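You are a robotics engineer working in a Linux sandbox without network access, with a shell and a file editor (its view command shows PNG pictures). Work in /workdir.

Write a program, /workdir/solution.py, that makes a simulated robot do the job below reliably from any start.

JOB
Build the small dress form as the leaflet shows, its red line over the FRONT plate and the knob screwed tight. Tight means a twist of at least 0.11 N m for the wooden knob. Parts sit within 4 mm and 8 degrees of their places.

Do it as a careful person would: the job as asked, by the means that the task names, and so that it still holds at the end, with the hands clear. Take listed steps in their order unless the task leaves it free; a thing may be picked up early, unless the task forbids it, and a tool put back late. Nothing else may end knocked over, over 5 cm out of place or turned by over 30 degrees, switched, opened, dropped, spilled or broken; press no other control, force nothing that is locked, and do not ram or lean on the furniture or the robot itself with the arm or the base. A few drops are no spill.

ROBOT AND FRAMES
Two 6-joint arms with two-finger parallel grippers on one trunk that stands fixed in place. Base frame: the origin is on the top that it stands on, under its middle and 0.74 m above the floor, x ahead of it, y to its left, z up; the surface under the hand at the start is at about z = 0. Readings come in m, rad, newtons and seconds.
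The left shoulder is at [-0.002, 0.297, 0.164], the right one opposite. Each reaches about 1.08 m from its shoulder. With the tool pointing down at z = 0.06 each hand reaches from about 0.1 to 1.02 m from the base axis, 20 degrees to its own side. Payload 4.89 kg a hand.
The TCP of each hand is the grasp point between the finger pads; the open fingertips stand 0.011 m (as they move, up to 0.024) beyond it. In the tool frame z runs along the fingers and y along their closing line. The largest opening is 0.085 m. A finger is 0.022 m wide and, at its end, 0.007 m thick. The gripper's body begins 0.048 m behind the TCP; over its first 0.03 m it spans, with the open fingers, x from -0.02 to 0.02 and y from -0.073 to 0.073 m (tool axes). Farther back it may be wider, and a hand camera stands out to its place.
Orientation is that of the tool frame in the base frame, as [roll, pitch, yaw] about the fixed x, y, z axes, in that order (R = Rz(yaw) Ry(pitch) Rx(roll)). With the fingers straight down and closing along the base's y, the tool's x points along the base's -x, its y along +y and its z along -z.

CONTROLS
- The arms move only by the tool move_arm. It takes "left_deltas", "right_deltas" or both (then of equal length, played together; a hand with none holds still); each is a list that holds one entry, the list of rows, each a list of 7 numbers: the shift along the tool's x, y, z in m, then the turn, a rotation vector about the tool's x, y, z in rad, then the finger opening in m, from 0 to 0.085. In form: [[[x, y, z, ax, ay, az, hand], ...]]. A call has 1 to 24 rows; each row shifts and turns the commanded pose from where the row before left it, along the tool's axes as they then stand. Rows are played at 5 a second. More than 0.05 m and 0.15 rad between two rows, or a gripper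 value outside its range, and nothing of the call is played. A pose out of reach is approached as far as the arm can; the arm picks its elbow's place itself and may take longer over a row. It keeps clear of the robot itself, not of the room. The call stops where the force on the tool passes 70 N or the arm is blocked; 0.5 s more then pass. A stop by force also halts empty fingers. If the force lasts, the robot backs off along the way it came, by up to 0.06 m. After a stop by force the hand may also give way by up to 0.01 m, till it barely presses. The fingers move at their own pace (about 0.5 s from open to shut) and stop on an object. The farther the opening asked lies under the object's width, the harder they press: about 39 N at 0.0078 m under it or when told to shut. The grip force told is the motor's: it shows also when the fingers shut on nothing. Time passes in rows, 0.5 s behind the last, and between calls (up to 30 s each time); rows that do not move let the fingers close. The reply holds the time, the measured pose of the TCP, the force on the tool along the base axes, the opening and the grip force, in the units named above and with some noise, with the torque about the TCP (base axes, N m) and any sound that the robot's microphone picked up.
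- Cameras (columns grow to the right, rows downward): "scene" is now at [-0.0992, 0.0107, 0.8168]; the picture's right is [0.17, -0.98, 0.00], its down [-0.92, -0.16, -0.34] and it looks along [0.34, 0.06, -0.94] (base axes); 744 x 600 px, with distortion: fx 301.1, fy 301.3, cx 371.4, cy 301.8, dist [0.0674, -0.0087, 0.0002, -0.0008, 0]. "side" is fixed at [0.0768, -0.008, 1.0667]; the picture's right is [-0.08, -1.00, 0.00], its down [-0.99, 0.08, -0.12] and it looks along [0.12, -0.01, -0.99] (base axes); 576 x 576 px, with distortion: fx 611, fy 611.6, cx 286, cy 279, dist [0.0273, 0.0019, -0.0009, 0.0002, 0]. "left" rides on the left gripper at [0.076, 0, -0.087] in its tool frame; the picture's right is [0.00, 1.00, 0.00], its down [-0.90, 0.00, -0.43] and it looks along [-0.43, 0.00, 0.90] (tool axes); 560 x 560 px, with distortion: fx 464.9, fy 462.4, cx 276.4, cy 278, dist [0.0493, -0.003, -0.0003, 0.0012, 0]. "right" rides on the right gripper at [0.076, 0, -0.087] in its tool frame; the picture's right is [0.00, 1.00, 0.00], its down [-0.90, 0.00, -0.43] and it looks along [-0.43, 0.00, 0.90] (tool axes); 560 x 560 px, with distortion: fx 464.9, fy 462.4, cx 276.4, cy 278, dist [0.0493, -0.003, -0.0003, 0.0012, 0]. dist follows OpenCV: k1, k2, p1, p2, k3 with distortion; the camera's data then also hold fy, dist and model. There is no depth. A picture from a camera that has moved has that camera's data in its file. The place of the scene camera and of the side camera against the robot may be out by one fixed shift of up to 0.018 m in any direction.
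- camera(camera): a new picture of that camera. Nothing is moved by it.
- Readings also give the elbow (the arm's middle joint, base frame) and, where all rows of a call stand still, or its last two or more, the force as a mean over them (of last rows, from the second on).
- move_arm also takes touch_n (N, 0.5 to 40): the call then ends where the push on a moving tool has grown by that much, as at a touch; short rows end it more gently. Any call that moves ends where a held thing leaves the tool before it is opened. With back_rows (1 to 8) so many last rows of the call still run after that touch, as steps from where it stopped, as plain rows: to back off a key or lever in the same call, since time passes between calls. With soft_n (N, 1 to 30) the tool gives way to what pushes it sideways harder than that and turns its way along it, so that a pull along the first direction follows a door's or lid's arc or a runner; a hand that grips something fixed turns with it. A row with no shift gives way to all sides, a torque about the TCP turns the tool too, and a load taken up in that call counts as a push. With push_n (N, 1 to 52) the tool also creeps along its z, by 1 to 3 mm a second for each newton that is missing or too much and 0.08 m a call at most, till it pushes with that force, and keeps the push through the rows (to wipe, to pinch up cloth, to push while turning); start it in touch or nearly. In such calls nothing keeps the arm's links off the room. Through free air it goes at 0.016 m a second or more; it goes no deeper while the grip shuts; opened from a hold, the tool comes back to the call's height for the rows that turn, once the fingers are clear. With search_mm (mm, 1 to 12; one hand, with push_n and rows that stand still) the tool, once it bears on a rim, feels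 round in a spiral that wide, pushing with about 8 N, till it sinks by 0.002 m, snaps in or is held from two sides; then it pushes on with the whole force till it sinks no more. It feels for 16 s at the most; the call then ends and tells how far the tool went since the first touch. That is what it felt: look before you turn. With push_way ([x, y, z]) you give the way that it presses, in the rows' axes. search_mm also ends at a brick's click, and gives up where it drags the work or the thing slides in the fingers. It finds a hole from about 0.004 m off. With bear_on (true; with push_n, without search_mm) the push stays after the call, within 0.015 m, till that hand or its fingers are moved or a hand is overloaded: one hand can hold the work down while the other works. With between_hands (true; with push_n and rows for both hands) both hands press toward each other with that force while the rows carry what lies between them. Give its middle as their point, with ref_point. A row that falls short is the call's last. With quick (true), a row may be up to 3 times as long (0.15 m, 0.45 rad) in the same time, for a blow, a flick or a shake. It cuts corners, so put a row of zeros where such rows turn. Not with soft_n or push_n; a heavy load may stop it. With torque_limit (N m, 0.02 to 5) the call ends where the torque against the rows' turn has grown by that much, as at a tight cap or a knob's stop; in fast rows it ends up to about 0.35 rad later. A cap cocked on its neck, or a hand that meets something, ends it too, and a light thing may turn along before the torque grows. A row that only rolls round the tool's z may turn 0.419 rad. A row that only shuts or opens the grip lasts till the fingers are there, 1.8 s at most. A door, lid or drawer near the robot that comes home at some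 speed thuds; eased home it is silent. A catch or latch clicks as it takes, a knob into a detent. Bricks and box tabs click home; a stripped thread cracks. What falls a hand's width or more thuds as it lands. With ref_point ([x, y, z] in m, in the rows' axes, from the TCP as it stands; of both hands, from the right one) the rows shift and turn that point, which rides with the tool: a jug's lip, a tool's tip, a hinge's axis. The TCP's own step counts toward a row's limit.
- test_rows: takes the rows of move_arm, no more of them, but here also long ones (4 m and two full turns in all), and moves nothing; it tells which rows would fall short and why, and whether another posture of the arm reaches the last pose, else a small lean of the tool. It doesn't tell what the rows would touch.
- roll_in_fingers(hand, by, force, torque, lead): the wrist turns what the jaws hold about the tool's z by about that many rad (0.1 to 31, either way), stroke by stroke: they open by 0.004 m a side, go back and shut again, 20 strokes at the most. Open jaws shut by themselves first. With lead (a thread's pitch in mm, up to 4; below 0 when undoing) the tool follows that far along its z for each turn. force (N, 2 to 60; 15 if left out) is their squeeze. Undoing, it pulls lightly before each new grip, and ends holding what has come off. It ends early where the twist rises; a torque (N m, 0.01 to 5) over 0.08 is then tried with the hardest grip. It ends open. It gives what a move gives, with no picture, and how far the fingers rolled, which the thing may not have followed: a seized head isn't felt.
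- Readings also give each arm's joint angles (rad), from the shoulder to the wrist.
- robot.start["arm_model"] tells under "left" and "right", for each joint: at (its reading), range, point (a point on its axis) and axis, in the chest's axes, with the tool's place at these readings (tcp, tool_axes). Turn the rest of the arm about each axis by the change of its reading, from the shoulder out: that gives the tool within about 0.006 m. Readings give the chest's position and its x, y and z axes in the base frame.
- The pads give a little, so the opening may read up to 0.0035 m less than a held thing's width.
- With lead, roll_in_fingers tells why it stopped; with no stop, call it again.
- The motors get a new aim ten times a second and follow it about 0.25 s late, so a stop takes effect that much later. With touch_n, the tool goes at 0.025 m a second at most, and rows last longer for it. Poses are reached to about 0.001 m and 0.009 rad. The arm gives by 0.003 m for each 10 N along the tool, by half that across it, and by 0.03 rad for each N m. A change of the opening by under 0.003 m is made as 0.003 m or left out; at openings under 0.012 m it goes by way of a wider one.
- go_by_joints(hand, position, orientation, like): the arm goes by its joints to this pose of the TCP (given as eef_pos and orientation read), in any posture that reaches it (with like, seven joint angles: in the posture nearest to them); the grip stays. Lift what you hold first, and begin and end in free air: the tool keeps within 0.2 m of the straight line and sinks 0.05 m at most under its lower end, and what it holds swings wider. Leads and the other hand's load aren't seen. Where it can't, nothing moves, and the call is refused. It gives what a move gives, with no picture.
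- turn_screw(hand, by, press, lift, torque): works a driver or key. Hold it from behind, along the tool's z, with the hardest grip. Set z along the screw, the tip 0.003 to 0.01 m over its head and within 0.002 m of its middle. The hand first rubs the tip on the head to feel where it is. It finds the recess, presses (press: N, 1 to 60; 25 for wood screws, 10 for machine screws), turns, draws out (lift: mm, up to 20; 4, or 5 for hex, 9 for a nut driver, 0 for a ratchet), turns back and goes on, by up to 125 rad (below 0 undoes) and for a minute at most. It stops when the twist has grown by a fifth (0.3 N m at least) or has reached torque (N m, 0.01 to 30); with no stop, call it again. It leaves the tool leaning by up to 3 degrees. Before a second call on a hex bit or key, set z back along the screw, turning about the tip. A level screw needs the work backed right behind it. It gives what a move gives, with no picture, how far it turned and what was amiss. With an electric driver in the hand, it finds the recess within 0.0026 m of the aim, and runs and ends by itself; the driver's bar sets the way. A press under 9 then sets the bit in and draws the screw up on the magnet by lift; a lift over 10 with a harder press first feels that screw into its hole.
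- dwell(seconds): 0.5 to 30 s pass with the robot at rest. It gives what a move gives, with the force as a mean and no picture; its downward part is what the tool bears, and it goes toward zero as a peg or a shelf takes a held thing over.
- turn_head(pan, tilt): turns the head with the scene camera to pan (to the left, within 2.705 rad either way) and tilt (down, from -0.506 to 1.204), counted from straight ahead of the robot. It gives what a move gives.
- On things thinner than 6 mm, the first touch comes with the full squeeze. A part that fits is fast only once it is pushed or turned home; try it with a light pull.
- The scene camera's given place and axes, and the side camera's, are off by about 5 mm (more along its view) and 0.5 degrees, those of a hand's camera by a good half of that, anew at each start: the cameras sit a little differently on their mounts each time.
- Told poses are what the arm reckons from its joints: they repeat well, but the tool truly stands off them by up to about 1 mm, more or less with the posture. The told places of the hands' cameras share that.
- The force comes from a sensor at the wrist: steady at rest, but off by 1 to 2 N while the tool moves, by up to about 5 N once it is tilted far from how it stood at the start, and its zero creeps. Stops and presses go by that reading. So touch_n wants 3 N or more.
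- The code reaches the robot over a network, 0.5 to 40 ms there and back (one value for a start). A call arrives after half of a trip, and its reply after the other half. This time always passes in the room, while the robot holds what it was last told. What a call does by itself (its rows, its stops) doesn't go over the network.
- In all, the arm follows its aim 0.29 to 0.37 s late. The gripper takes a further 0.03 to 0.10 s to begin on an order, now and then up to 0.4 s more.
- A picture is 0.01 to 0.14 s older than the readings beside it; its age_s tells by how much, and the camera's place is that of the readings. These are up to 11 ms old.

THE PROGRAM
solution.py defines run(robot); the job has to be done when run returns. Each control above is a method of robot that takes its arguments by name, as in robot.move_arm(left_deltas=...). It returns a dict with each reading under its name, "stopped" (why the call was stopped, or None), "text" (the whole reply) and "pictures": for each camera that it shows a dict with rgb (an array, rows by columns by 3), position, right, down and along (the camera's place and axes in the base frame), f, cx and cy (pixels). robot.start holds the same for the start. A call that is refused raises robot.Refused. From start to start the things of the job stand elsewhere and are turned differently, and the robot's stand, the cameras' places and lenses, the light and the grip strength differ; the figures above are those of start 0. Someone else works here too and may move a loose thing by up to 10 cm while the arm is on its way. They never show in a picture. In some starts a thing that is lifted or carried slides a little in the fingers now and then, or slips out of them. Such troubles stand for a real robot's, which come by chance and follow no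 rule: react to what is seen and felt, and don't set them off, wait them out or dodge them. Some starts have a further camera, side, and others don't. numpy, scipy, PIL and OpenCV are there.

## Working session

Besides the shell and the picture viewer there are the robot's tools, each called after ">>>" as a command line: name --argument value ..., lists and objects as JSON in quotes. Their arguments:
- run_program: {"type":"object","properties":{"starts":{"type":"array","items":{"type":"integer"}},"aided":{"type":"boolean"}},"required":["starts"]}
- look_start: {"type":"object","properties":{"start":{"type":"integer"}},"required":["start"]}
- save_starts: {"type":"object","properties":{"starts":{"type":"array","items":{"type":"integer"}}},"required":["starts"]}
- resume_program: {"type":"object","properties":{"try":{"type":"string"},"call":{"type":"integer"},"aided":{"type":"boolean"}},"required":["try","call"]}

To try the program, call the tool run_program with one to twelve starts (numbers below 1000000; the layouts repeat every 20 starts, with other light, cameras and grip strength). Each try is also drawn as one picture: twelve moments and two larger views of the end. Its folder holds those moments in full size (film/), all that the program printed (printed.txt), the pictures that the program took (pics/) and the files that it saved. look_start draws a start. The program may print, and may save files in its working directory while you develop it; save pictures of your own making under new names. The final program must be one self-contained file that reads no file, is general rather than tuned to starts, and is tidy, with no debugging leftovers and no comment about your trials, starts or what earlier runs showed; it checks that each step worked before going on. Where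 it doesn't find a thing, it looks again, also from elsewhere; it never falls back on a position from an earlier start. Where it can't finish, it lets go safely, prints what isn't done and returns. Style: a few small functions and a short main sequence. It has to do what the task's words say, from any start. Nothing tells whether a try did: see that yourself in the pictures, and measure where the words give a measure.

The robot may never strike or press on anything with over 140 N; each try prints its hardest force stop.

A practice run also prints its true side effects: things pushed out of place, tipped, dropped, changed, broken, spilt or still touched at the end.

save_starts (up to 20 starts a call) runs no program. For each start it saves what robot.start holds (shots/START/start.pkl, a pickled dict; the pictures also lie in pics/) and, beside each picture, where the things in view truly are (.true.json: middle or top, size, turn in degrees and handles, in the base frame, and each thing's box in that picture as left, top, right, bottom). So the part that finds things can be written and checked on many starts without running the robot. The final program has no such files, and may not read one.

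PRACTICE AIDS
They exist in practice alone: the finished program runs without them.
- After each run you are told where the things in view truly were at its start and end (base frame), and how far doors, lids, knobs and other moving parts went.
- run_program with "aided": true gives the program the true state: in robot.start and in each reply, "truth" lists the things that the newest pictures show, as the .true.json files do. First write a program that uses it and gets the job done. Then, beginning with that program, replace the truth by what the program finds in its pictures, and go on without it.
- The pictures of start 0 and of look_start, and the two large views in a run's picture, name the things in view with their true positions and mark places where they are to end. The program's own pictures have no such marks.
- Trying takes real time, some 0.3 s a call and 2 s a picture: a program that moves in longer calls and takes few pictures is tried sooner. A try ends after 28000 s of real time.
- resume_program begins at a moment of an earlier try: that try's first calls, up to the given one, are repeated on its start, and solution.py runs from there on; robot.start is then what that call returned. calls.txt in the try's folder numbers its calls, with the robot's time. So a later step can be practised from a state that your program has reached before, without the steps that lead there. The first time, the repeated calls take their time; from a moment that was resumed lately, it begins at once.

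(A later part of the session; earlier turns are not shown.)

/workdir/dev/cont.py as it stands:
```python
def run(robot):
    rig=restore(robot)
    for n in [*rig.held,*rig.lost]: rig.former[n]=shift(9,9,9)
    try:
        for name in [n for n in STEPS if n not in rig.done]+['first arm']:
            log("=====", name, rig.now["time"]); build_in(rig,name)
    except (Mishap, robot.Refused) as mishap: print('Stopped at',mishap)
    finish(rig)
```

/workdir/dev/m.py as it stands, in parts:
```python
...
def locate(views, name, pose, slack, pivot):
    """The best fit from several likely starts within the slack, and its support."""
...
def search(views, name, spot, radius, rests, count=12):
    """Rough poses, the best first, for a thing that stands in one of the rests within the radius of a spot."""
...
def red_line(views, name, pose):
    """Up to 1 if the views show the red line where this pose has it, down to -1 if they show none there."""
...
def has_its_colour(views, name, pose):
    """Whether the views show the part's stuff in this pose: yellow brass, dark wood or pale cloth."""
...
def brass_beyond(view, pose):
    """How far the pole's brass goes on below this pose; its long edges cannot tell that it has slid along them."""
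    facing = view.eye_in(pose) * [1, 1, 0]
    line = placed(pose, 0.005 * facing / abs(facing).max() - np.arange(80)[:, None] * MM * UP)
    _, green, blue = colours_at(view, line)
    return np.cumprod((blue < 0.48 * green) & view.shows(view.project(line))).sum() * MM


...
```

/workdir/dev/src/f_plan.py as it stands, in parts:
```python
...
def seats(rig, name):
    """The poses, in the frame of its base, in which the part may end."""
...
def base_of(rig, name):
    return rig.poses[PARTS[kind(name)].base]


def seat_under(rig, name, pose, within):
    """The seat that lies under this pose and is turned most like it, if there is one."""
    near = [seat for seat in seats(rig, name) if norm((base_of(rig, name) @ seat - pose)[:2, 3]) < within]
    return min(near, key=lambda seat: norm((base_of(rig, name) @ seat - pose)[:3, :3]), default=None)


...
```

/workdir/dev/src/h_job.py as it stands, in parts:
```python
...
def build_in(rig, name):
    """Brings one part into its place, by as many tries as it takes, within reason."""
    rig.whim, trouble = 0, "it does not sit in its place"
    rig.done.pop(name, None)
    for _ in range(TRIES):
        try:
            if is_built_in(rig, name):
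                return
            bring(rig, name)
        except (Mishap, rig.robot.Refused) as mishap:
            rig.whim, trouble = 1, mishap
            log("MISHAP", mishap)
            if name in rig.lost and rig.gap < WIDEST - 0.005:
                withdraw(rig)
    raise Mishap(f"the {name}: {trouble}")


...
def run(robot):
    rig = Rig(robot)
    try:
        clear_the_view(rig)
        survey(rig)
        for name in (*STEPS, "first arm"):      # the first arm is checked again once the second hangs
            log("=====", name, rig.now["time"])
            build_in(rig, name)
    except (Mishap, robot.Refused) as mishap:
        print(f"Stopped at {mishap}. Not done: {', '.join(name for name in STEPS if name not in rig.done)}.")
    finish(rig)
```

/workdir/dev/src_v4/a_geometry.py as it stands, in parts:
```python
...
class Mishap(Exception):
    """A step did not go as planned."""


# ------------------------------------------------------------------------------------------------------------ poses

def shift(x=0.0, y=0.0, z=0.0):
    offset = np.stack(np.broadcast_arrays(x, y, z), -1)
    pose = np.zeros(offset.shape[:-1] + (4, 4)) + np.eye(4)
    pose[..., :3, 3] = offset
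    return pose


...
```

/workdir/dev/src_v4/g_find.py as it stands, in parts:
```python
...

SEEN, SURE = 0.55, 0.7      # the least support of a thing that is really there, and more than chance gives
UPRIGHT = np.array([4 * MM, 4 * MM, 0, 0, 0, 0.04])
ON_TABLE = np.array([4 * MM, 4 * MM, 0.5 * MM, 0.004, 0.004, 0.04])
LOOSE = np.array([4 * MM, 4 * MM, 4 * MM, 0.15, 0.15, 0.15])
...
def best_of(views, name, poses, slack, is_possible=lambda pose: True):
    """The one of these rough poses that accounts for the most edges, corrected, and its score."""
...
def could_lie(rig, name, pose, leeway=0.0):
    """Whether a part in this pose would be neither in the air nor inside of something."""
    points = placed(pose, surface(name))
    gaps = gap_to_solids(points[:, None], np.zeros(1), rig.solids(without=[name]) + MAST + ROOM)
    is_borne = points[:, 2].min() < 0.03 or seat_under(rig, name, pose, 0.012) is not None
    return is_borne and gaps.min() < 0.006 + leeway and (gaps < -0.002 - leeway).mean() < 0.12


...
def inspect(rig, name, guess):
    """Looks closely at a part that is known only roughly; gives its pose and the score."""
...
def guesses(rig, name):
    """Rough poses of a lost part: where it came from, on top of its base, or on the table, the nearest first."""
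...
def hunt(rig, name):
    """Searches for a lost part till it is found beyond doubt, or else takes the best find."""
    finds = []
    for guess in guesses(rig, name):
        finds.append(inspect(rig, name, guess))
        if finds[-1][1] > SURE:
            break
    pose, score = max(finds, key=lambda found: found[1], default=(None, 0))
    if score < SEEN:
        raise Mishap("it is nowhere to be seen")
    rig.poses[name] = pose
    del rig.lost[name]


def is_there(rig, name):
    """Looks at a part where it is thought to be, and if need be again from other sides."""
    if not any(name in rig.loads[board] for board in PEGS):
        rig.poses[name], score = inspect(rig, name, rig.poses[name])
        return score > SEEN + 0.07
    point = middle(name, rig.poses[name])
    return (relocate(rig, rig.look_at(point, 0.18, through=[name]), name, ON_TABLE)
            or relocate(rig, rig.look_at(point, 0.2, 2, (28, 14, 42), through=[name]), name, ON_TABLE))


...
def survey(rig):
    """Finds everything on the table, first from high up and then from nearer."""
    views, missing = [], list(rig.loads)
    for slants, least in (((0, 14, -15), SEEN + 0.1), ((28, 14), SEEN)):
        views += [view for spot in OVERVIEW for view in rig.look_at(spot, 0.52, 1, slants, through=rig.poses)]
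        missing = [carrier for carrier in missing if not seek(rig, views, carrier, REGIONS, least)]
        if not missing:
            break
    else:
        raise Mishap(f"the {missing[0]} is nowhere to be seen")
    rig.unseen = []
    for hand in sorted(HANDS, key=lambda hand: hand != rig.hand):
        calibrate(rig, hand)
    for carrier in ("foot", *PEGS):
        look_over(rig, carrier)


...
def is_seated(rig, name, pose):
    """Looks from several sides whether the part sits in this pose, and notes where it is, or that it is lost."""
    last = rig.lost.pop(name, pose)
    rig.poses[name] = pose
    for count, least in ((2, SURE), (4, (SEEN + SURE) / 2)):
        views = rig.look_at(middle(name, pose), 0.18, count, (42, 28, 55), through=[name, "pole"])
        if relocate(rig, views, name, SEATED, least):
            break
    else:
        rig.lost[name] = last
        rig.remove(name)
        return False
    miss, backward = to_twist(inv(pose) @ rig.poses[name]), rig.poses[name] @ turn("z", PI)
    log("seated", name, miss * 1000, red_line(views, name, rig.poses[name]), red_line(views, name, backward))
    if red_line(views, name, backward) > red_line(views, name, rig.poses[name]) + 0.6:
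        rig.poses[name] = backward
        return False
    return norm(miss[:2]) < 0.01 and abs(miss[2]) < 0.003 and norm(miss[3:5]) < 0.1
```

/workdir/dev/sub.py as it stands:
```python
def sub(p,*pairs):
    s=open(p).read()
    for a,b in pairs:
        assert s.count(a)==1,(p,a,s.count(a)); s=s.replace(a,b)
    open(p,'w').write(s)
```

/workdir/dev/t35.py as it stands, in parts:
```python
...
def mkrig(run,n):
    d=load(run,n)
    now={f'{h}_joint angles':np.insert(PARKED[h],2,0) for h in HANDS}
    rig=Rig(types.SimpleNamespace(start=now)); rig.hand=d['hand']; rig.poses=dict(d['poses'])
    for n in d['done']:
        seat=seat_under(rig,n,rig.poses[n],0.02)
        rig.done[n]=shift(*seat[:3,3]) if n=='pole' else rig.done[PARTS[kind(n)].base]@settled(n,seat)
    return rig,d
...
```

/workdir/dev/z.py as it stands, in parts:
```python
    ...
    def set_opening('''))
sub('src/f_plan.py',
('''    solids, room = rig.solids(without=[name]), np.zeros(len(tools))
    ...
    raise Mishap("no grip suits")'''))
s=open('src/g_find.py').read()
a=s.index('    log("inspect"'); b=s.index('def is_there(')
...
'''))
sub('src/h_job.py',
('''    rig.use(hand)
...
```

```bash
cd /workdir/runs; grep -v -e ^travel -e ^snap 027_start140/log.txt | cut -c1-150
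```

```text
===== second arm 1265.800
relocate second arm [ -4.1   1.2  -1.4 -24.7  -1.9  -1.6] 0.583 True
relocate second arm [ -4.3   1.3  -1.6 -13.7 -12.4 -37.2] 0.527 True
inspect second arm [  167.     72.5   225.     98.1    15.1 -1384.6] 0.510 True
hunt second arm [0.17  0.083 0.   ] 60 0.860 [ 128.3   83.2   13.4 1252.1 -981.9 -991.3]
inspect second arm [  129.2    84.5    18.4   866.  -1219.6  -543.2] 0.905 True
push second arm right [  106.4    92.3    31.2  1617.9  2221.2 -1162.3] [57.1 16.2  0. ]
stopped: stopped in row 17 (right hand): the force on the tool changed by as much as was asked; the commanded pose now lies on the row's line, as far 
relocate second arm [ -5.6   0.   -0.2 -15.9 -30.    1.4] 0.566 True
relocate second arm [ -6.    0.3  -0.4  -6.2 -28.7  14.3] 0.497 True
inspect second arm [ 164.1   81.4  228.6  -77.4  -49.6 1530. ] 0.521 True
hunt second arm [0.17  0.083 0.   ] 60 0.930 [  158.     94.7    11.7  1103.3 -1122.3  -874.5]
inspect second arm [  156.     94.2    11.8  1129.9 -1137.1  -857.6] 0.914 True
plan second arm 1 0
plan second arm 1 0
plan second arm 0 0
plan second arm 0 0
plan second arm 0 0
plan second arm 0 0
plan second arm 10 10
take second arm left [    6.4    23.9   -75.   1399.4  1073.8 -1399.4] 0.018
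relocate second arm [ -0.6   0.1   0.   -2.9 -12.3  -0.3] 0.846 True
gap 0.016 20.0 [ 0.2 -0.4  1.3]
lifted second arm 0.016 0.700
lifted second arm 0.016 0.700
in hand second arm [ 1.2  0.3 -0.6 11.3 -5.8 32.2] 0.784
MISHAP it slipped out of the fingers
hunt second arm [0.338 0.31  0.   ] 56 0.935 [ 291.5  254.6   12.5 1337.2 -705.9 -390.6]
inspect second arm [ 291.7  254.9   12.3 1346.5 -717.5 -380. ] 0.922 True
plan second arm 1 0
plan second arm 1 0
plan second arm 0 0
plan second arm 0 0
plan second arm 10 160
take second arm left [    0.2    15.6   -20.   1399.4  1073.8 -1399.4] 0.029
relocate second arm [ 0.048  0.054 -0.401  0.554  2.139  0.164] 0.917 True
gap 0.029 20.7 [ 0.7 -0.7  1.4]
lifted second arm 0.029 0.900
lifted second arm 0.029 0.600
in hand second arm [ 1.1 -1.8  0.6 48.2 12.5 25.8] 0.830
in hand second arm [-1.4 -0.2  0.3  6.8 -3.7 -1.8] 0.766
stopped: stopped in row 16 (left hand): the force on the tool changed by as much as was asked; the commanded pose now lies on the row's line, as far a
set down True [-0.67  -2.188 -0.406  2.151  2.969 -1.706]
inspect second arm [ 296.8 -345.1   11.8 1509.8  543.   964.5] 0.895 True
plan second arm 1 0
plan second arm 1 1
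take second arm right [   18.2    18.2    -5.2  2247.    930.8 -1297.3] 0.020
relocate second arm [ 0.491 -0.098  0.687 -0.167 -0.075 -0.083] 0.922 True
gap 0.016 16.6 [0.1 0.2 0. ]
lifted second arm 0.016 0.900
lifted second arm 0.016 0.800
in hand second arm [  0.    0.9  -0.7  -5.8 -10.1  -3.6] 0.883
peep [245 233 226 253 193 181 229 247 259 125 159 223 169 172 201 247 169] [0 1 1 1 1 1 0 0 0 1 1 1 1 1 0 0 0]
in hand second arm [-0.4 -0.8 -0.6 -4.5  6.8 -3.7] 0.917
base bust [  1.7  -0.3  -0.8  -0.4   6.7 -20.6] 0.798
in hand second arm [ 0.1 -0.1 -0.   0.8 -0.4 -8.2] 0.881
base bust [  1.2  -0.3  -0.7  -0.3   8.8 -17.8] 0.756
stopped: stopped in row 11 (right hand): the force on the tool changed by as much as was asked; the commanded pose now lies on the row's line, as far 
try (0, 0) 0.000 True 14.515 [ 1.9 -1.7  0.5]
peep [258 233 231 257 205 175 229 244 261 134 157 223 178 172 209 239 169] [0 1 1 1 1 1 0 0 0 1 1 1 1 1 0 0 0]
in hand second arm [-0.4 -0.2 -0.1 -9.7 16.9 -6.4] 0.910
base bust [  1.8  -0.2  -0.8  -0.8   7.4 -23.3] 0.788
in hand second arm [-0.121  0.203 -0.076  0.04  -0.629  0.67 ] 0.898
base bust [  1.7  -0.5  -0.9  -4.6   9.2 -24.8] 0.754
stopped: stopped in row 12 (right hand): the force on the tool changed by as much as was asked; the commanded pose now lies on the row's line, as far 
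try (0, 0) 0.000 True 14.820 [ 2.4 -1.2  0.2]
peep [257 227 236 253 205 180 234 246 263 138 157 223 174 173 208 243 167] [0 1 1 1 1 1 0 0 0 1 1 1 1 1 0 0 0]
in hand second arm [  0.4   0.4   0.1 -33.3  40.   50.5] 0.924
base bust [  2.   -0.2  -0.9  -0.2   7.9 -26.9] 0.799
in hand second arm [ 0.8  0.1  0.1 -2.5  3.3  6. ] 0.904
base bust [ 1.5  0.5 -0.8 -3.  10.8 -7.4] 0.733
try (1.2, 0) 0.000 False 4.361 [ 2.1 -1.2  0.8]
stopped: stopped in row 11 (right hand): the force on the tool changed by as much as was asked; the commanded pose now lies on the row's line, as far 
seat -0.874 [ 2.7 -0.9  1.2]
relocate second arm [ -2.5  -1.5   0.3   1.4 -31.2  -3.4] 0.844 True
seated second arm [ -2.5  -1.5   0.3   1.4 -31.2  -3.4] 0 0
===== first arm 1726.100
relocate first arm [  1.7  -1.5   0.5  -2.7   2.2 -12. ] 0.874 True
seated first arm [  1.7  -1.5   0.5  -2.7   2.2 -12. ] 0 0
END {'MISHAP': 1, 'hunt': 3, 'DROP': 0}
```

```bash
cd /workdir/dev; python - <<'E'
from sub import sub
sub('src/f_plan.py',('''    near = [seat for seat in seats(rig, name) if norm((base_of(rig, name) @ seat - pose)[:2, 3]) < within]
    return min(near, key=lambda seat: norm((base_of(rig, name) @ seat - pose)[:3, :3]), default=None)
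''','''    offsets = [(pose - base_of(rig, name) @ seat, seat) for seat in seats(rig, name)]
    near = [(norm(off[:3, :3]), seat) for off, seat in offsets if norm(off[:2, 3]) < within and off[2, 3] > -0.03]
    return min(near, key=lambda item: item[0], default=(0, None))[1]
'''))
sub('src/a_geometry.py',('''    """A step did not go as planned."""
''','''    """A step did not go as planned."""


class Defeat(Exception):
    """The job can't be finished."""
'''))
sub('src/g_find.py',('''SEEN, SURE = 0.55, 0.7      # the least support of a thing that is really there, and more than chance gives
''','''SEEN, LIKELY, SURE = 0.55, 0.625, 0.7       # supports: from the least of a real thing to more than chance gives
'''),
('(SEEN + SURE) / 2','LIKELY'),('score > SEEN + 0.07','score > LIKELY'),
('''    finds = []
    for guess in guesses(rig, name):
        finds.append(inspect(rig, name, guess))
        if finds[-1][1] > SURE:
            break
    pose, score = max(finds, key=lambda found: found[1], default=(None, 0))
    if score < SEEN:
        raise Mishap("it is nowhere to be seen")
    rig.poses[name] = pose
    del rig.lost[name]
''','''    best = None, 0
    for least in (LIKELY, SEEN):
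        for guess in guesses(rig, name):
            best = max(best, inspect(rig, name, guess), key=lambda found: found[1])
            if best[1] > SURE:
                break
        if best[1] > least:
            rig.poses[name] = best[0]
            del rig.lost[name]
            return
        rig.whim = 1
    raise Defeat(f"the {name} is nowhere to be seen")
'''),
('raise Mishap(f"the {missing[0]} is nowhere','raise Defeat(f"the {missing[0]} is nowhere'))
sub('src/h_job.py',('''    raise Mishap(f"the {name}: {trouble}")''','''    raise Defeat(f"no way to build in the {name}: {trouble}")'''),
('''    except (Mishap, robot.Refused) as mishap:
        print(f"Stopped at {mishap}. Not done:''','''    except (Defeat, Mishap, robot.Refused) as trouble:
        print(f"Stopped: {trouble}. Not done:'''))
E
sed -i 's/except (Mishap, robot.Refused) as mishap: print/except (Defeat, Mishap, robot.Refused) as mishap: print/' cont.py
./mk.sh guard.py; cat > t40.py <<'E'
from t35 import *
import traceback,warnings
warnings.simplefilter('error'); m.log=lambda *a:None
rig,d=mkrig('26.140',144); v=d['view']
cams=[shift(2,2,0),v.pose@shift(z=-.3),v.pose@shift(z=.005),v.pose@shift(.2,0,.2),rig.poses['hip']]
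for name in ['pole','dish','hip','bust','knob','second arm']:
  for i,T in enumerate(cams):
    for label,f in dict(loc=lambda:locate([v],name,T,LOOSE,T),col=lambda:has_its_colour([v],name,T),red=lambda:red_line([v],name,T),best=lambda:best_of([v],name,[T],LOOSE,lambda p:could_lie(rig,name,p)),brass=lambda:brass_beyond(v,T),se=lambda:search([v],name,T[:3,3],.02,[np.eye(4)],2)).items():
        try: f()
        except Exception as e: print(name,i,label,repr(e),traceback.extract_tb(e.__traceback__)[-1][:3])
E
python t40.py 2>&1 | cut -c1-220 | head -40
```

```text
Exception ignored in: <_io.FileIO name='../runs/026_start140/v144.pkl' mode='rb' closefd=True>
Traceback (most recent call last):
  File "/workdir/dev/rv.py", line 8, in load
    d=pickle.load(open(rundir(run)+'/v%03d.pkl'%int(n),'rb'))
ResourceWarning: unclosed file <_io.BufferedReader name='../runs/026_start140/v144.pkl'>
second arm 1 se IndexError('index -7 is out of bounds for axis 1 with size 2') ('/workdir/dev/m.py', 625, 'search')
second arm 4 se IndexError('index -48 is out of bounds for axis 1 with size 2') ('/workdir/dev/m.py', 625, 'search')
```

>>> run_program --starts '[160,164,165,167,169,170,172,174,176,180,183,187]'

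```text
start 160: the program ran to its end; ended at 1393 s after 518 calls; force stops 0; side effects: none; picture: runs/028_start160/film.png
truly, at the start (base frame, m): iron foot middle [0.173, 0.028, 0.019], turned -86.0 degrees; square pole middle [0.181, 0.293, 0.131], turned -90.0 degrees; pin dish middle [0.164, 0.19, 0.021], turned -90.0 degrees; wooden column middle [0.069, 0.293, 0.029], turned -90.0 degrees; hip piece middle [0.139, -0.089, 0.033], turned -86.0 degrees; waist piece middle [0.141, -0.192, 0.022], turned -88.0 degrees; bust piece middle [0.28, -0.086, 0.046], turned -86.0 degrees; neck plate middle [0.064, 0.225, 0.013], turned -90.0 degrees; arm middle [0.223, -0.213, 0.083], turned -88.0 degrees; arm middle [0.274, -0.211, 0.083], turned -88.0 degrees; wooden knob middle [0.064, 0.159, 0.022], turned -90.0 degrees; dress form leaflet middle [0.394, 0.0, 0.133], turned -91.0 degrees; body parts board middle [0.19, -0.138, 0.067], turned -88.0 degrees; stand parts board middle [0.119, 0.225, 0.017], turned -90.0 degrees
truly, at the end (base frame, m): iron foot middle [0.173, 0.03, 0.019], turned -90.0 degrees; square pole middle [0.174, 0.03, 0.135], turned -90.0 degrees; pin dish middle [0.173, 0.03, 0.044], turned 179.0 degrees; wooden column middle [0.173, 0.03, 0.063], turned 90.0 degrees; hip piece middle [0.175, 0.03, 0.109], turned -91.0 degrees; waist piece middle [0.173, 0.031, 0.148], turned -91.0 degrees; bust piece middle [0.171, 0.031, 0.2], turned -91.0 degrees; neck plate middle [0.174, 0.031, 0.243], turned 89.0 degrees; arm middle [0.176, 0.083, 0.159], turned 89.0 degrees; arm middle [0.173, -0.021, 0.159], turned -91.0 degrees; wooden knob middle [0.175, 0.031, 0.262], turned 34.0 degrees
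END {'MISHAP': 1, 'hunt': 4, 'DROP': 0}

start 164: the program ran to its end; ended at 1087 s after 408 calls; force stops 0; side effects: none; picture: runs/028_start164/film.png
truly, at the start (base frame, m): iron foot middle [0.143, -0.026, 0.019], turned -100.0 degrees; square pole middle [0.181, 0.293, 0.131], turned -90.0 degrees; pin dish middle [0.164, 0.19, 0.021], turned -90.0 degrees; wooden column middle [0.069, 0.293, 0.029], turned -90.0 degrees; hip piece middle [0.08, -0.184, 0.033], turned -89.0 degrees; waist piece middle [0.083, -0.288, 0.022], turned -86.0 degrees; bust piece middle [0.176, -0.184, 0.046], turned -89.0 degrees; neck plate middle [0.064, 0.225, 0.013], turned -90.0 degrees; arm middle [0.165, -0.308, 0.083], turned -88.0 degrees; arm middle [0.215, -0.307, 0.083], turned -88.0 degrees; wooden knob middle [0.064, 0.159, 0.022], turned -90.0 degrees; dress form leaflet middle [0.401, 0.037, 0.133], turned -85.0 degrees; body parts board middle [0.133, -0.233, 0.067], turned -88.0 degrees
truly, at the end (base frame, m): iron foot middle [0.143, -0.026, 0.019], turned -100.0 degrees; square pole middle [0.143, -0.026, 0.135], turned -100.0 degrees; pin dish middle [0.143, -0.026, 0.044], turned 80.0 degrees; wooden column middle [0.143, -0.026, 0.063], turned -100.0 degrees; hip piece middle [0.144, -0.026, 0.109], turned -100.0 degrees; waist piece middle [0.143, -0.026, 0.148], turned -101.0 degrees; bust piece middle [0.139, -0.025, 0.2], turned -100.0 degrees; neck plate middle [0.143, -0.026, 0.243], turned -101.0 degrees; arm middle [0.133, -0.079, 0.159], turned -100.0 degrees; arm middle [0.152, 0.026, 0.159], turned 80.0 degrees; wooden knob middle [0.143, -0.026, 0.262], turned -100.0 degrees
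END {'MISHAP': 1, 'hunt': 0, 'DROP': 0}

start 165: the program ran to its end; ended at 1025 s after 405 calls; force stops 0; side effects: none; picture: runs/028_start165/film.png
truly, at the start (base frame, m): iron foot middle [0.174, 0.019, 0.019], turned -71.0 degrees; square pole middle [0.18, 0.297, 0.131], turned -86.0 degrees; pin dish middle [0.17, 0.193, 0.021], turned -86.0 degrees; wooden column middle [0.068, 0.289, 0.029], turned -86.0 degrees; hip piece middle [0.069, -0.156, 0.033], turned -86.0 degrees; waist piece middle [0.076, -0.259, 0.022], turned -86.0 degrees; bust piece middle [0.164, -0.153, 0.046], turned -86.0 degrees; neck plate middle [0.068, 0.221, 0.013], turned -86.0 degrees; arm middle [0.157, -0.278, 0.083], turned -86.0 degrees; arm middle [0.209, -0.274, 0.083], turned -86.0 degrees; wooden knob middle [0.073, 0.155, 0.022], turned -86.0 degrees; dress form leaflet middle [0.396, -0.018, 0.133], turned -95.0 degrees; body parts board middle [0.124, -0.204, 0.067], turned -85.0 degrees
truly, at the end (base frame, m): iron foot middle [0.174, 0.02, 0.019], turned -71.0 degrees; square pole middle [0.174, 0.02, 0.135], turned -71.0 degrees; pin dish middle [0.174, 0.02, 0.044], turned -161.0 degrees; wooden column middle [0.174, 0.02, 0.063], turned -71.0 degrees; hip piece middle [0.175, 0.02, 0.109], turned -74.0 degrees; waist piece middle [0.174, 0.02, 0.148], turned -71.0 degrees; bust piece middle [0.171, 0.018, 0.2], turned -72.0 degrees; neck plate middle [0.174, 0.019, 0.243], turned -163.0 degrees; arm middle [0.157, 0.071, 0.159], turned 108.0 degrees; arm middle [0.19, -0.032, 0.159], turned -72.0 degrees; wooden knob middle [0.174, 0.019, 0.262], turned -132.0 degrees
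END {'MISHAP': 0, 'hunt': 0, 'DROP': 0}

start 167: the program ran to its end; ended at 1149 s after 451 calls; force stops 0; side effects: none; picture: runs/028_start167/film.png
truly, at the start (base frame, m): iron foot middle [0.169, 0.014, 0.019], turned -76.0 degrees; square pole middle [0.181, 0.293, 0.131], turned -90.0 degrees; pin dish middle [0.164, 0.19, 0.021], turned -90.0 degrees; wooden column middle [0.069, 0.293, 0.029], turned -90.0 degrees; hip piece middle [0.053, -0.177, 0.033], turned -76.0 degrees; waist piece middle [0.077, -0.278, 0.022], turned -76.0 degrees; bust piece middle [0.146, -0.158, 0.046], turned -76.0 degrees; neck plate middle [0.064, 0.225, 0.013], turned -90.0 degrees; arm middle [0.161, -0.282, 0.083], turned -76.0 degrees; arm middle [0.209, -0.27, 0.083], turned -76.0 degrees; wooden knob middle [0.064, 0.159, 0.022], turned -90.0 degrees; dress form leaflet middle [0.365, 0.01, 0.133], turned -92.0 degrees; body parts board middle [0.115, -0.215, 0.067], turned -76.0 degrees; stand parts board middle [0.119, 0.225, 0.017], turned -90.0 degrees
truly, at the end (base frame, m): iron foot middle [0.168, 0.014, 0.019], turned -76.0 degrees; square pole middle [0.169, 0.015, 0.135], turned 13.0 degrees; pin dish middle [0.168, 0.014, 0.044], turned -167.0 degrees; wooden column middle [0.169, 0.015, 0.063], turned -77.0 degrees; hip piece middle [0.17, 0.015, 0.109], turned -78.0 degrees; waist piece middle [0.168, 0.015, 0.148], turned -77.0 degrees; bust piece middle [0.165, 0.014, 0.2], turned -78.0 degrees; neck plate middle [0.168, 0.015, 0.243], turned 102.0 degrees; arm middle [0.157, 0.067, 0.159], turned 103.0 degrees; arm middle [0.179, -0.037, 0.159], turned -77.0 degrees; wooden knob middle [0.168, 0.015, 0.262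], turned 48.0 degrees
END {'MISHAP': 0, 'hunt': 0, 'DROP': 0}

start 169: the program ran to its end; ended at 1201 s after 477 calls; force stops 0; side effects: none; picture: runs/028_start169/film.png
truly, at the start (base frame, m): iron foot middle [0.157, -0.025, 0.019], turned -82.0 degrees; square pole middle [0.178, 0.302, 0.131], turned -93.0 degrees; pin dish middle [0.156, 0.2, 0.021], turned -93.0 degrees; wooden column middle [0.066, 0.307, 0.029], turned -93.0 degrees; hip piece middle [0.146, -0.192, 0.033], turned -89.0 degrees; waist piece middle [0.146, -0.296, 0.022], turned -89.0 degrees; bust piece middle [0.241, -0.196, 0.046], turned -89.0 degrees; neck plate middle [0.057, 0.24, 0.013], turned -93.0 degrees; arm middle [0.227, -0.319, 0.083], turned -89.0 degrees; arm middle [0.276, -0.319, 0.083], turned -89.0 degrees; wooden knob middle [0.054, 0.174, 0.022], turned -93.0 degrees; dress form leaflet middle [0.409, -0.024, 0.133], turned -93.0 degrees; body parts board middle [0.196, -0.244, 0.067], turned -89.0 degrees; stand parts board middle [0.112, 0.237, 0.017], turned -93.0 degrees
truly, at the end (base frame, m): iron foot middle [0.157, -0.025, 0.019], turned -82.0 degrees; square pole middle [0.156, -0.024, 0.135], turned -83.0 degrees; pin dish middle [0.157, -0.025, 0.044], turned -83.0 degrees; wooden column middle [0.156, -0.025, 0.063], turned -83.0 degrees; hip piece middle [0.158, -0.025, 0.109], turned -83.0 degrees; waist piece middle [0.156, -0.024, 0.148], turned -83.0 degrees; bust piece middle [0.153, -0.024, 0.2], turned -84.0 degrees; neck plate middle [0.156, -0.024, 0.243], turned -84.0 degrees; arm middle [0.162, -0.077, 0.159], turned -84.0 degrees; arm middle [0.151, 0.029, 0.159], turned 94.0 degrees; wooden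 knob middle [0.156, -0.024, 0.262], turned 63.0 degrees
END {'MISHAP': 1, 'hunt': 1, 'DROP': 0}

start 170: the program ran to its end; ended at 1191 s after 469 calls; force stops 0; side effects: none; picture: runs/028_start170/film.png
truly, at the start (base frame, m): iron foot middle [0.168, 0.003, 0.019], turned -105.0 degrees; square pole middle [0.182, 0.291, 0.131], turned -89.0 degrees; pin dish middle [0.167, 0.188, 0.021], turned -89.0 degrees; wooden column middle [0.07, 0.289, 0.029], turned -89.0 degrees; hip piece middle [0.086, -0.154, 0.033], turned -90.0 degrees; waist piece middle [0.087, -0.258, 0.022], turned -88.0 degrees; bust piece middle [0.181, -0.156, 0.046], turned -89.0 degrees; neck plate middle [0.066, 0.221, 0.013], turned -89.0 degrees; arm middle [0.169, -0.281, 0.083], turned -88.0 degrees; arm middle [0.218, -0.279, 0.083], turned -88.0 degrees; wooden knob middle [0.067, 0.155, 0.022], turned -89.0 degrees; dress form leaflet middle [0.403, -0.035, 0.133], turned -79.0 degrees; body parts board middle [0.137, -0.205, 0.067], turned -88.0 degrees
truly, at the end (base frame, m): iron foot middle [0.168, 0.003, 0.019], turned -106.0 degrees; square pole middle [0.168, 0.003, 0.135], turned -106.0 degrees; pin dish middle [0.168, 0.003, 0.044], turned 74.0 degrees; wooden column middle [0.168, 0.003, 0.063], turned -106.0 degrees; hip piece middle [0.169, 0.002, 0.109], turned -107.0 degrees; waist piece middle [0.168, 0.003, 0.148], turned -106.0 degrees; bust piece middle [0.165, 0.004, 0.2], turned -106.0 degrees; neck plate middle [0.168, 0.003, 0.243], turned -106.0 degrees; arm middle [0.153, -0.047, 0.159], turned -106.0 degrees; arm middle [0.182, 0.054, 0.159], turned 74.0 degrees; wooden knob middle [0.168, 0.003, 0.262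], turned -106.0 degrees
END {'MISHAP': 0, 'hunt': 0, 'DROP': 0}

start 172: the program ran to its end; ended at 1048 s after 412 calls; force stops 0; side effects: none; picture: runs/028_start172/film.png
truly, at the start (base frame, m): iron foot middle [0.162, -0.038, 0.019], turned -86.0 degrees; square pole middle [0.182, 0.291, 0.131], turned -90.0 degrees; pin dish middle [0.164, 0.188, 0.021], turned -90.0 degrees; wooden column middle [0.07, 0.292, 0.029], turned -90.0 degrees; hip piece middle [0.073, -0.176, 0.033], turned -89.0 degrees; waist piece middle [0.074, -0.28, 0.022], turned -89.0 degrees; bust piece middle [0.168, -0.178, 0.046], turned -88.0 degrees; neck plate middle [0.064, 0.224, 0.013], turned -90.0 degrees; arm middle [0.155, -0.302, 0.083], turned -88.0 degrees; arm middle [0.205, -0.301, 0.083], turned -88.0 degrees; wooden knob middle [0.064, 0.158, 0.022], turned -90.0 degrees; dress form leaflet middle [0.375, -0.037, 0.133], turned -82.0 degrees; body parts board middle [0.125, -0.227, 0.067], turned -88.0 degrees
truly, at the end (base frame, m): iron foot middle [0.162, -0.038, 0.019], turned -86.0 degrees; square pole middle [0.162, -0.038, 0.135], turned -86.0 degrees; pin dish middle [0.162, -0.038, 0.044], turned -86.0 degrees; wooden column middle [0.162, -0.038, 0.063], turned 94.0 degrees; hip piece middle [0.164, -0.038, 0.109], turned -86.0 degrees; waist piece middle [0.162, -0.038, 0.148], turned -86.0 degrees; bust piece middle [0.159, -0.039, 0.2], turned -86.0 degrees; neck plate middle [0.162, -0.039, 0.243], turned 4.0 degrees; arm middle [0.159, 0.014, 0.159], turned 94.0 degrees; arm middle [0.166, -0.091, 0.159], turned -86.0 degrees; wooden knob middle [0.162, -0.039, 0.262], turned 94.0 degrees
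END {'MISHAP': 0, 'hunt': 0, 'DROP': 0}

start 174: the program ran to its end; ended at 1237 s after 478 calls; force stops 0; side effects: none; picture: runs/028_start174/film.png
truly, at the start (base frame, m): iron foot middle [0.158, -0.026, 0.019], turned -107.0 degrees; square pole middle [0.181, 0.293, 0.131], turned -90.0 degrees; pin dish middle [0.164, 0.19, 0.021], turned -90.0 degrees; wooden column middle [0.069, 0.293, 0.029], turned -90.0 degrees; hip piece middle [0.073, -0.176, 0.033], turned -89.0 degrees; waist piece middle [0.074, -0.28, 0.022], turned -89.0 degrees; bust piece middle [0.168, -0.178, 0.046], turned -88.0 degrees; neck plate middle [0.064, 0.225, 0.013], turned -90.0 degrees; arm middle [0.155, -0.302, 0.083], turned -88.0 degrees; arm middle [0.205, -0.301, 0.083], turned -88.0 degrees; wooden knob middle [0.064, 0.159, 0.022], turned -90.0 degrees; dress form leaflet middle [0.412, 0.006, 0.133], turned -97.0 degrees
truly, at the end (base frame, m): iron foot middle [0.158, -0.026, 0.019], turned -107.0 degrees; square pole middle [0.159, -0.026, 0.135], turned -108.0 degrees; pin dish middle [0.158, -0.026, 0.044], turned -108.0 degrees; wooden column middle [0.158, -0.026, 0.063], turned -108.0 degrees; hip piece middle [0.16, -0.027, 0.109], turned -109.0 degrees; waist piece middle [0.159, -0.026, 0.148], turned -108.0 degrees; bust piece middle [0.156, -0.025, 0.2], turned -109.0 degrees; neck plate middle [0.16, -0.026, 0.243], turned -19.0 degrees; arm middle [0.177, 0.025, 0.159], turned 71.0 degrees; arm middle [0.143, -0.076, 0.159], turned -109.0 degrees; wooden knob middle [0.16, -0.026, 0.262], turned -40.0 degrees
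END {'MISHAP': 1, 'hunt': 1, 'DROP': 0}

start 176: the program ran to its end; ended at 1071 s after 409 calls; force stops 0; side effects: none; picture: runs/028_start176/film.png
truly, at the start (base frame, m): iron foot middle [0.139, 0.008, 0.019], turned -93.0 degrees; square pole middle [0.175, 0.295, 0.131], turned -92.0 degrees; pin dish middle [0.155, 0.193, 0.021], turned -92.0 degrees; wooden column middle [0.063, 0.299, 0.029], turned -92.0 degrees; hip piece middle [0.091, -0.182, 0.033], turned -69.0 degrees; waist piece middle [0.126, -0.28, 0.022], turned -69.0 degrees; bust piece middle [0.181, -0.151, 0.046], turned -71.0 degrees; neck plate middle [0.056, 0.231, 0.013], turned -92.0 degrees; arm middle [0.21, -0.273, 0.083], turned -69.0 degrees; arm middle [0.256, -0.256, 0.083], turned -69.0 degrees; wooden knob middle [0.054, 0.165, 0.022], turned -92.0 degrees; dress form leaflet middle [0.386, -0.008, 0.133], turned -99.0 degrees; body parts board middle [0.156, -0.212, 0.067], turned -69.0 degrees
truly, at the end (base frame, m): iron foot middle [0.14, 0.008, 0.019], turned -93.0 degrees; square pole middle [0.14, 0.008, 0.135], turned -93.0 degrees; pin dish middle [0.14, 0.007, 0.044], turned -93.0 degrees; wooden column middle [0.14, 0.008, 0.063], turned -4.0 degrees; hip piece middle [0.142, 0.008, 0.109], turned -93.0 degrees; waist piece middle [0.14, 0.008, 0.148], turned -93.0 degrees; bust piece middle [0.137, 0.008, 0.2], turned -95.0 degrees; neck plate middle [0.141, 0.007, 0.243], turned -5.0 degrees; arm middle [0.137, -0.045, 0.159], turned -95.0 degrees; arm middle [0.145, 0.059, 0.159], turned 85.0 degrees; wooden knob middle [0.141, 0.008, 0.262], turned -150.0 degrees
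END {'MISHAP': 0, 'hunt': 0, 'DROP': 0}

start 180: the program ran to its end; ended at 1132 s after 445 calls; force stops 0; side effects: none; picture: runs/028_start180/film.png
truly, at the start (base frame, m): iron foot middle [0.173, 0.028, 0.019], turned -86.0 degrees; square pole middle [0.181, 0.293, 0.131], turned -90.0 degrees; pin dish middle [0.164, 0.19, 0.021], turned -90.0 degrees; wooden column middle [0.069, 0.293, 0.029], turned -90.0 degrees; hip piece middle [0.139, -0.089, 0.033], turned -86.0 degrees; waist piece middle [0.141, -0.192, 0.022], turned -88.0 degrees; bust piece middle [0.28, -0.086, 0.046], turned -86.0 degrees; neck plate middle [0.064, 0.225, 0.013], turned -90.0 degrees; arm middle [0.223, -0.213, 0.083], turned -88.0 degrees; arm middle [0.274, -0.211, 0.083], turned -88.0 degrees; wooden knob middle [0.064, 0.159, 0.022], turned -90.0 degrees; dress form leaflet middle [0.394, 0.0, 0.133], turned -91.0 degrees; body parts board middle [0.19, -0.138, 0.067], turned -88.0 degrees
truly, at the end (base frame, m): iron foot middle [0.173, 0.028, 0.019], turned -86.0 degrees; square pole middle [0.172, 0.028, 0.135], turned -87.0 degrees; pin dish middle [0.173, 0.028, 0.044], turned -177.0 degrees; wooden column middle [0.173, 0.028, 0.063], turned 93.0 degrees; hip piece middle [0.174, 0.028, 0.109], turned -88.0 degrees; waist piece middle [0.172, 0.028, 0.148], turned -88.0 degrees; bust piece middle [0.169, 0.027, 0.2], turned -88.0 degrees; neck plate middle [0.172, 0.027, 0.243], turned -88.0 degrees; arm middle [0.175, -0.025, 0.159], turned -88.0 degrees; arm middle [0.17, 0.08, 0.159], turned 92.0 degrees; wooden knob middle [0.172, 0.027, 0.262], turned 93.0 degrees
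END {'MISHAP': 0, 'hunt': 1, 'DROP': 0}

start 183: the program ran to its end; ended at 1112 s after 427 calls; force stops 0; side effects: none; picture: runs/028_start183/film.png
truly, at the start (base frame, m): iron foot middle [0.146, -0.012, 0.019], turned -80.0 degrees; square pole middle [0.182, 0.293, 0.131], turned -92.0 degrees; pin dish middle [0.162, 0.191, 0.021], turned -92.0 degrees; wooden column middle [0.07, 0.297, 0.029], turned -92.0 degrees; hip piece middle [0.08, -0.184, 0.033], turned -91.0 degrees; waist piece middle [0.076, -0.288, 0.022], turned -91.0 degrees; bust piece middle [0.175, -0.19, 0.046], turned -91.0 degrees; neck plate middle [0.063, 0.229, 0.013], turned -92.0 degrees; arm middle [0.157, -0.314, 0.083], turned -91.0 degrees; arm middle [0.207, -0.315, 0.083], turned -91.0 degrees; wooden knob middle [0.061, 0.163, 0.022], turned -92.0 degrees; dress form leaflet middle [0.409, 0.013, 0.133], turned -101.0 degrees
truly, at the end (base frame, m): iron foot middle [0.146, -0.012, 0.019], turned -80.0 degrees; square pole middle [0.146, -0.012, 0.135], turned -81.0 degrees; pin dish middle [0.146, -0.012, 0.044], turned -171.0 degrees; wooden column middle [0.146, -0.012, 0.063], turned 9.0 degrees; hip piece middle [0.148, -0.012, 0.109], turned -82.0 degrees; waist piece middle [0.147, -0.012, 0.148], turned -82.0 degrees; bust piece middle [0.143, -0.013, 0.2], turned -82.0 degrees; neck plate middle [0.146, -0.012, 0.243], turned -173.0 degrees; arm middle [0.139, 0.04, 0.159], turned 98.0 degrees; arm middle [0.153, -0.065, 0.159], turned -82.0 degrees; wooden knob middle [0.147, -0.012, 0.262], turned 167.0 degrees
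END {'MISHAP': 1, 'hunt': 0, 'DROP': 0}

start 187: the program ran to its end; ended at 1368 s after 558 calls; force stops 0; side effects: none; picture: runs/028_start187/film.png
truly, at the start (base frame, m): iron foot middle [0.169, 0.014, 0.019], turned -76.0 degrees; square pole middle [0.181, 0.293, 0.131], turned -90.0 degrees; pin dish middle [0.164, 0.19, 0.021], turned -90.0 degrees; wooden column middle [0.069, 0.293, 0.029], turned -90.0 degrees; hip piece middle [0.053, -0.177, 0.033], turned -76.0 degrees; waist piece middle [0.077, -0.278, 0.022], turned -76.0 degrees; bust piece middle [0.146, -0.158, 0.046], turned -76.0 degrees; neck plate middle [0.064, 0.225, 0.013], turned -90.0 degrees; arm middle [0.161, -0.282, 0.083], turned -76.0 degrees; arm middle [0.209, -0.27, 0.083], turned -76.0 degrees; wooden knob middle [0.064, 0.159, 0.022], turned -90.0 degrees; dress form leaflet middle [0.365, 0.01, 0.133], turned -92.0 degrees; body parts board middle [0.115, -0.215, 0.067], turned -76.0 degrees
truly, at the end (base frame, m): iron foot middle [0.169, 0.014, 0.019], turned -76.0 degrees; square pole middle [0.276, 0.014, 0.109], turned -12.0 degrees; pin dish middle [0.186, 0.023, 0.037], turned 168.0 degrees; wooden column middle [0.204, 0.02, 0.05], turned -98.0 degrees; hip piece middle [0.389, 0.371, 0.025], turned -99.0 degrees; waist piece middle [0.08, -0.279, 0.022], turned -75.0 degrees; bust piece middle [0.148, -0.158, 0.046], turned -75.0 degrees; neck plate middle [0.064, 0.225, 0.013], turned -90.0 degrees; arm middle [0.164, -0.282, 0.083], turned -75.0 degrees; arm middle [0.212, -0.27, 0.083], turned -75.0 degrees; wooden knob middle [0.064, 0.159, 0.022], turned -90.0 degrees; stand parts board middle [0.119, 0.224, 0.017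], turned -90.0 degrees; dress form leaflet middle [0.366, 0.01, 0.133], turned -92.0 degrees
CRASH Abort()
```

```bash
cd /workdir/runs; sed -n '/===== pole/,$p' 028_start187/log.txt | grep -v -e ^plan | cut -c1-130 | grep -v ^travel | head -130
```

```text
===== pole 122.600
snap 18 134.100
relocate pole [-0.5 -0.2 -0.1  1.1  0.9 -5.1] 0.937 True
take pole right [   0.     9.1  126.7 1872.5 1872.5 -590.4] 0.010
snap 19 143.700
relocate pole [ 0.252  0.42  -0.001 -0.012 -0.049 -0.266] 0.955 True
gap 0.010 26.9 [ 0.1 -0.5  1.7]
lifted pole 0.010 0.600
lifted pole 0.010 0.700
snap 20 155.600
in hand pole [-0.1 -1.  -0.4 -4.6  2.6  1.1] 0.962
snap 21 155.600
peep [ 96  59 183 192 217 150  47  12  27  52 229 198 208 182  21   0   0] [1 1 1 1 1 1 1 1 1 1 1 1 1 1 1 1 1]
snap 22 166.000
in hand pole [ 0.2 -1.8  1.2 -7.4 -0.6 -0.4] 0.950
base foot [ 0.264 -0.433  0.051 -0.002 -0.375  2.24 ] 0.877
snap 23 170.100
in hand pole [ 0.3  0.3  0.  11.4 -1.8 -0.5] 0.960
base foot [ -0.4   0.2   0.    0.   -0.4 -13.3] 0.901
try (0, 0) 0.000 False 5.058 [-0.1  0.4  0.6]
stopped: stopped in row 11 (right hand): the force on the tool changed by as much as was asked; the commanded pose now lies on the
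seat -0.215 [-0.3 -0.3  2.7]
snap 24 188.000
snap 25 191.000
relocate pole [  0.1  -0.3  -0.2 -24.2   1.2  -3.1] 0.922 True
seated pole [  0.1  -0.3  -0.2 -24.2   1.2  -3.1] 0 0
===== dish 191.000
snap 26 194.600
relocate dish [-0.225 -0.349 -0.33   0.201  0.048 -0.551] 0.900 True
take dish right [   -1.3    -6.3    21.3 -1642.   2000.8   549.4] 0.058
snap 27 202.200
relocate dish [ 0.341 -0.179  0.12   0.953 -0.522 -0.462] 0.810 True
gap 0.058 26.9 [0.2 0.5 3.7]
lifted dish 0.058 1.700
lifted dish 0.058 1.800
snap 28 214.100
in hand dish [ 0.8  0.1  0.1  3.1 11.3 -4.7] 0.811
snap 29 214.100
peep [125 120 153 169 125 131 101  88  93 123 176 202 187 136  44   0  18] [1 1 1 1 1 1 1 1 1 1 1 1 1 1 1 1 1]
snap 30 218.100
in hand dish [-1.573 -0.427 -0.008 -0.539  3.561 -1.882] 0.825
base pole [ -0.3  -0.1  -0.3 -11.9 -11.3   4.3] 0.855
snap 31 222.300
in hand dish [ 0.008  0.384  0.058  1.785  0.13  -0.317] 0.829
base pole [ -0.1  -0.1  -0.5 -12.3 -12.3   6.6] 0.886
try (0, 0) 0.000 False 203.112 [-0.3 -0.7  0.2]
stopped: stopped in row 9 (right hand): the force on the tool changed by as much as was asked; the commanded pose now lies on the 
seat 0.505 [-0.9  0.   1.6]
snap 32 252.000
snap 33 255.600
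relocate dish [-0.603  0.201  0.564  2.429 -1.17   2.986] 0.894 True
seated dish [-0.603  0.201  0.564  2.429 -1.17   2.986] 0 0
===== column 255.600
snap 34 260.000
relocate column [ 0.143 -0.31  -0.052  0.052  0.01  -1.557] 0.889 True
take column left [    9.     -1.8    39.9 -2907.6   286.4   972.9] 0.028
snap 35 280.600
relocate column [ 0.162 -1.067  0.042 -0.021  0.036 -0.07 ] 0.834 True
gap 0.027 27.4 [ 1.3 -0.3  2.9]
lifted column 0.027 0.900
lifted column 0.027 0.500
snap 36 292.400
in hand column [ 0.3 -0.6 -0.1 -0.1  5.1 -0. ] 0.697
snap 37 292.400
peep [107 112  83  36  77 106 136 151 111 114   0   0   0 103 159 184 166] [1 1 1 1 1 1 1 1 1 1 1 1 1 1 1 1 1]
snap 38 297.400
in hand column [ 0.002 -0.486 -0.182 -2.031 -0.399 -0.264] 0.822
base pole [ -0.4  -1.1  -0.2 -21.4   5.   -0.2] 0.917
snap 39 301.600
in hand column [-0.142  0.081 -0.038 -1.101 -0.495  0.104] 0.787
base pole [ -0.2  -1.5  -0.4 -22.2   4.5  -0.7] 0.942
try (0, 0) 0.000 False 197.801 [ 2.7 -0.3  2.5]
stopped: stopped in row 10 (left hand): the force on the tool changed by as much as was asked; the commanded pose now lies on the 
seat 0.646 [1.3 0.2 3.7]
snap 40 331.200
snap 41 334.200
relocate column [ 0.2 -0.1  0.1 -2.4  6.3  7. ] 0.851 True
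seated column [ 0.2 -0.1  0.1 -2.4  6.3  7. ] 0 0
===== hip 334.200
snap 42 338.900
relocate hip [-0.4 -1.9 -0.  -0.5  0.1  5.1] 0.741 True
take hip left [    3.      1.4    27.7    -0.  -2879.8    -0. ] 0.054
snap 43 346.900
relocate hip [ 0.124  0.273  0.075 -0.002  0.204  1.212] 0.793 True
gap 0.054 26.7 [ 1.6 -0.1  1.9]
lifted hip 0.054 1.800
lifted hip 0.054 1.900
snap 44 358.800
in hand hip [-0.058 -0.875 -0.081 -0.511 -1.427  0.509] 0.862
snap 45 368.800
in hand hip [-1.602 -0.155  0.188 -2.131  2.891  2.922] 0.795
stopped: stopped in row 11 (left hand): the force on the tool changed by as much as was asked; the commanded pose now lies on the 
set down True [ 0.69  -0.201  0.459 -3.068  2.659  0.807]
snap 46 381.600
snap 47 385.800
snap 48 393.500
inspect hip [314.7 365.2   0.    3.7   2.5 583.3] 0.960 True
take hip right [ -12.9    1.4   28.3    0.  2600.5    0. ] 0.054
snap 49 421.000
relocate hip [ 1.4  0.   0.  -0.1 -0.7 -6.7] 0.794 True
gap 0.054 26.8 [0.6 0.9 2.2]
lifted hip 0.054 0.900
lifted hip 0.054 1.100
snap 50 433.000
in hand hip [ 1.3 -1.7 -0.1 -2.6 -5.7 -5.7] 0.832
snap 51 433.000
peep [114 128 170 160 171 156 115  95  96 118 175 119 149 169 100   0  32] [1 1 1 1 1 1 1 1 1 1 1 1 1 1 1 1 1]
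snap 52 438.200
in hand hip [-0.017  1.516  0.253 -3.584  1.691  3.788] 0.785
base pole [  0.3  -0.4   0.  -23.3  17.1   3.7] 0.857
snap 53 442.200
in hand hip [ -2.8   0.   -2.7  12.1 -43.2  -0.4] 0.848
base pole [  0.2  -0.4  -0.  -23.2  17.9   4.6] 0.906
try (0, 0) 0.000 False 156.513 [0.4 0.3 0.9]
stopped: stopped in row 7 (right hand): the force on the tool changed by as much as was asked; the commanded pose now lies on the 
seat 45.194 [ 0.4 -0.1  2.9]
snap 54 466.200
peep [111 125 168 122 144 159 112  92  95 114 171 101 118 169  95   0  14] [1 1 1 1 1 1 1 1 1 1 1 1 1 1 1 1 1]
snap 55 467.900
in hand hip [ 0.4  0.3 -0.1  4.2 -1.3 -1. ] 0.796
base pole [ 0.8  0.2  0.2  3.3 21.4  0.5] 0.281
MISHAP the pole is not where it was
snap 56 477.600
in hand hip [-10.8   0.8  -1.7  48.5 316.8 -41.8] 0.788
stopped: stopped in row 17 (right hand): the force on the tool changed by as much as was asked; the commanded pose now lies on the
stopped: stopped in row 5 (right hand): the force on the tool changed by as much as was asked; the commanded pose now lies on the 
set down True [-1.2  0.8 13.3  3.4 18.8 -9. ]
snap 57 494.800
snap 58 502.600
follow foot [ 0.447  0.971  0.    -0.     0.    -0.776] 0.444
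```

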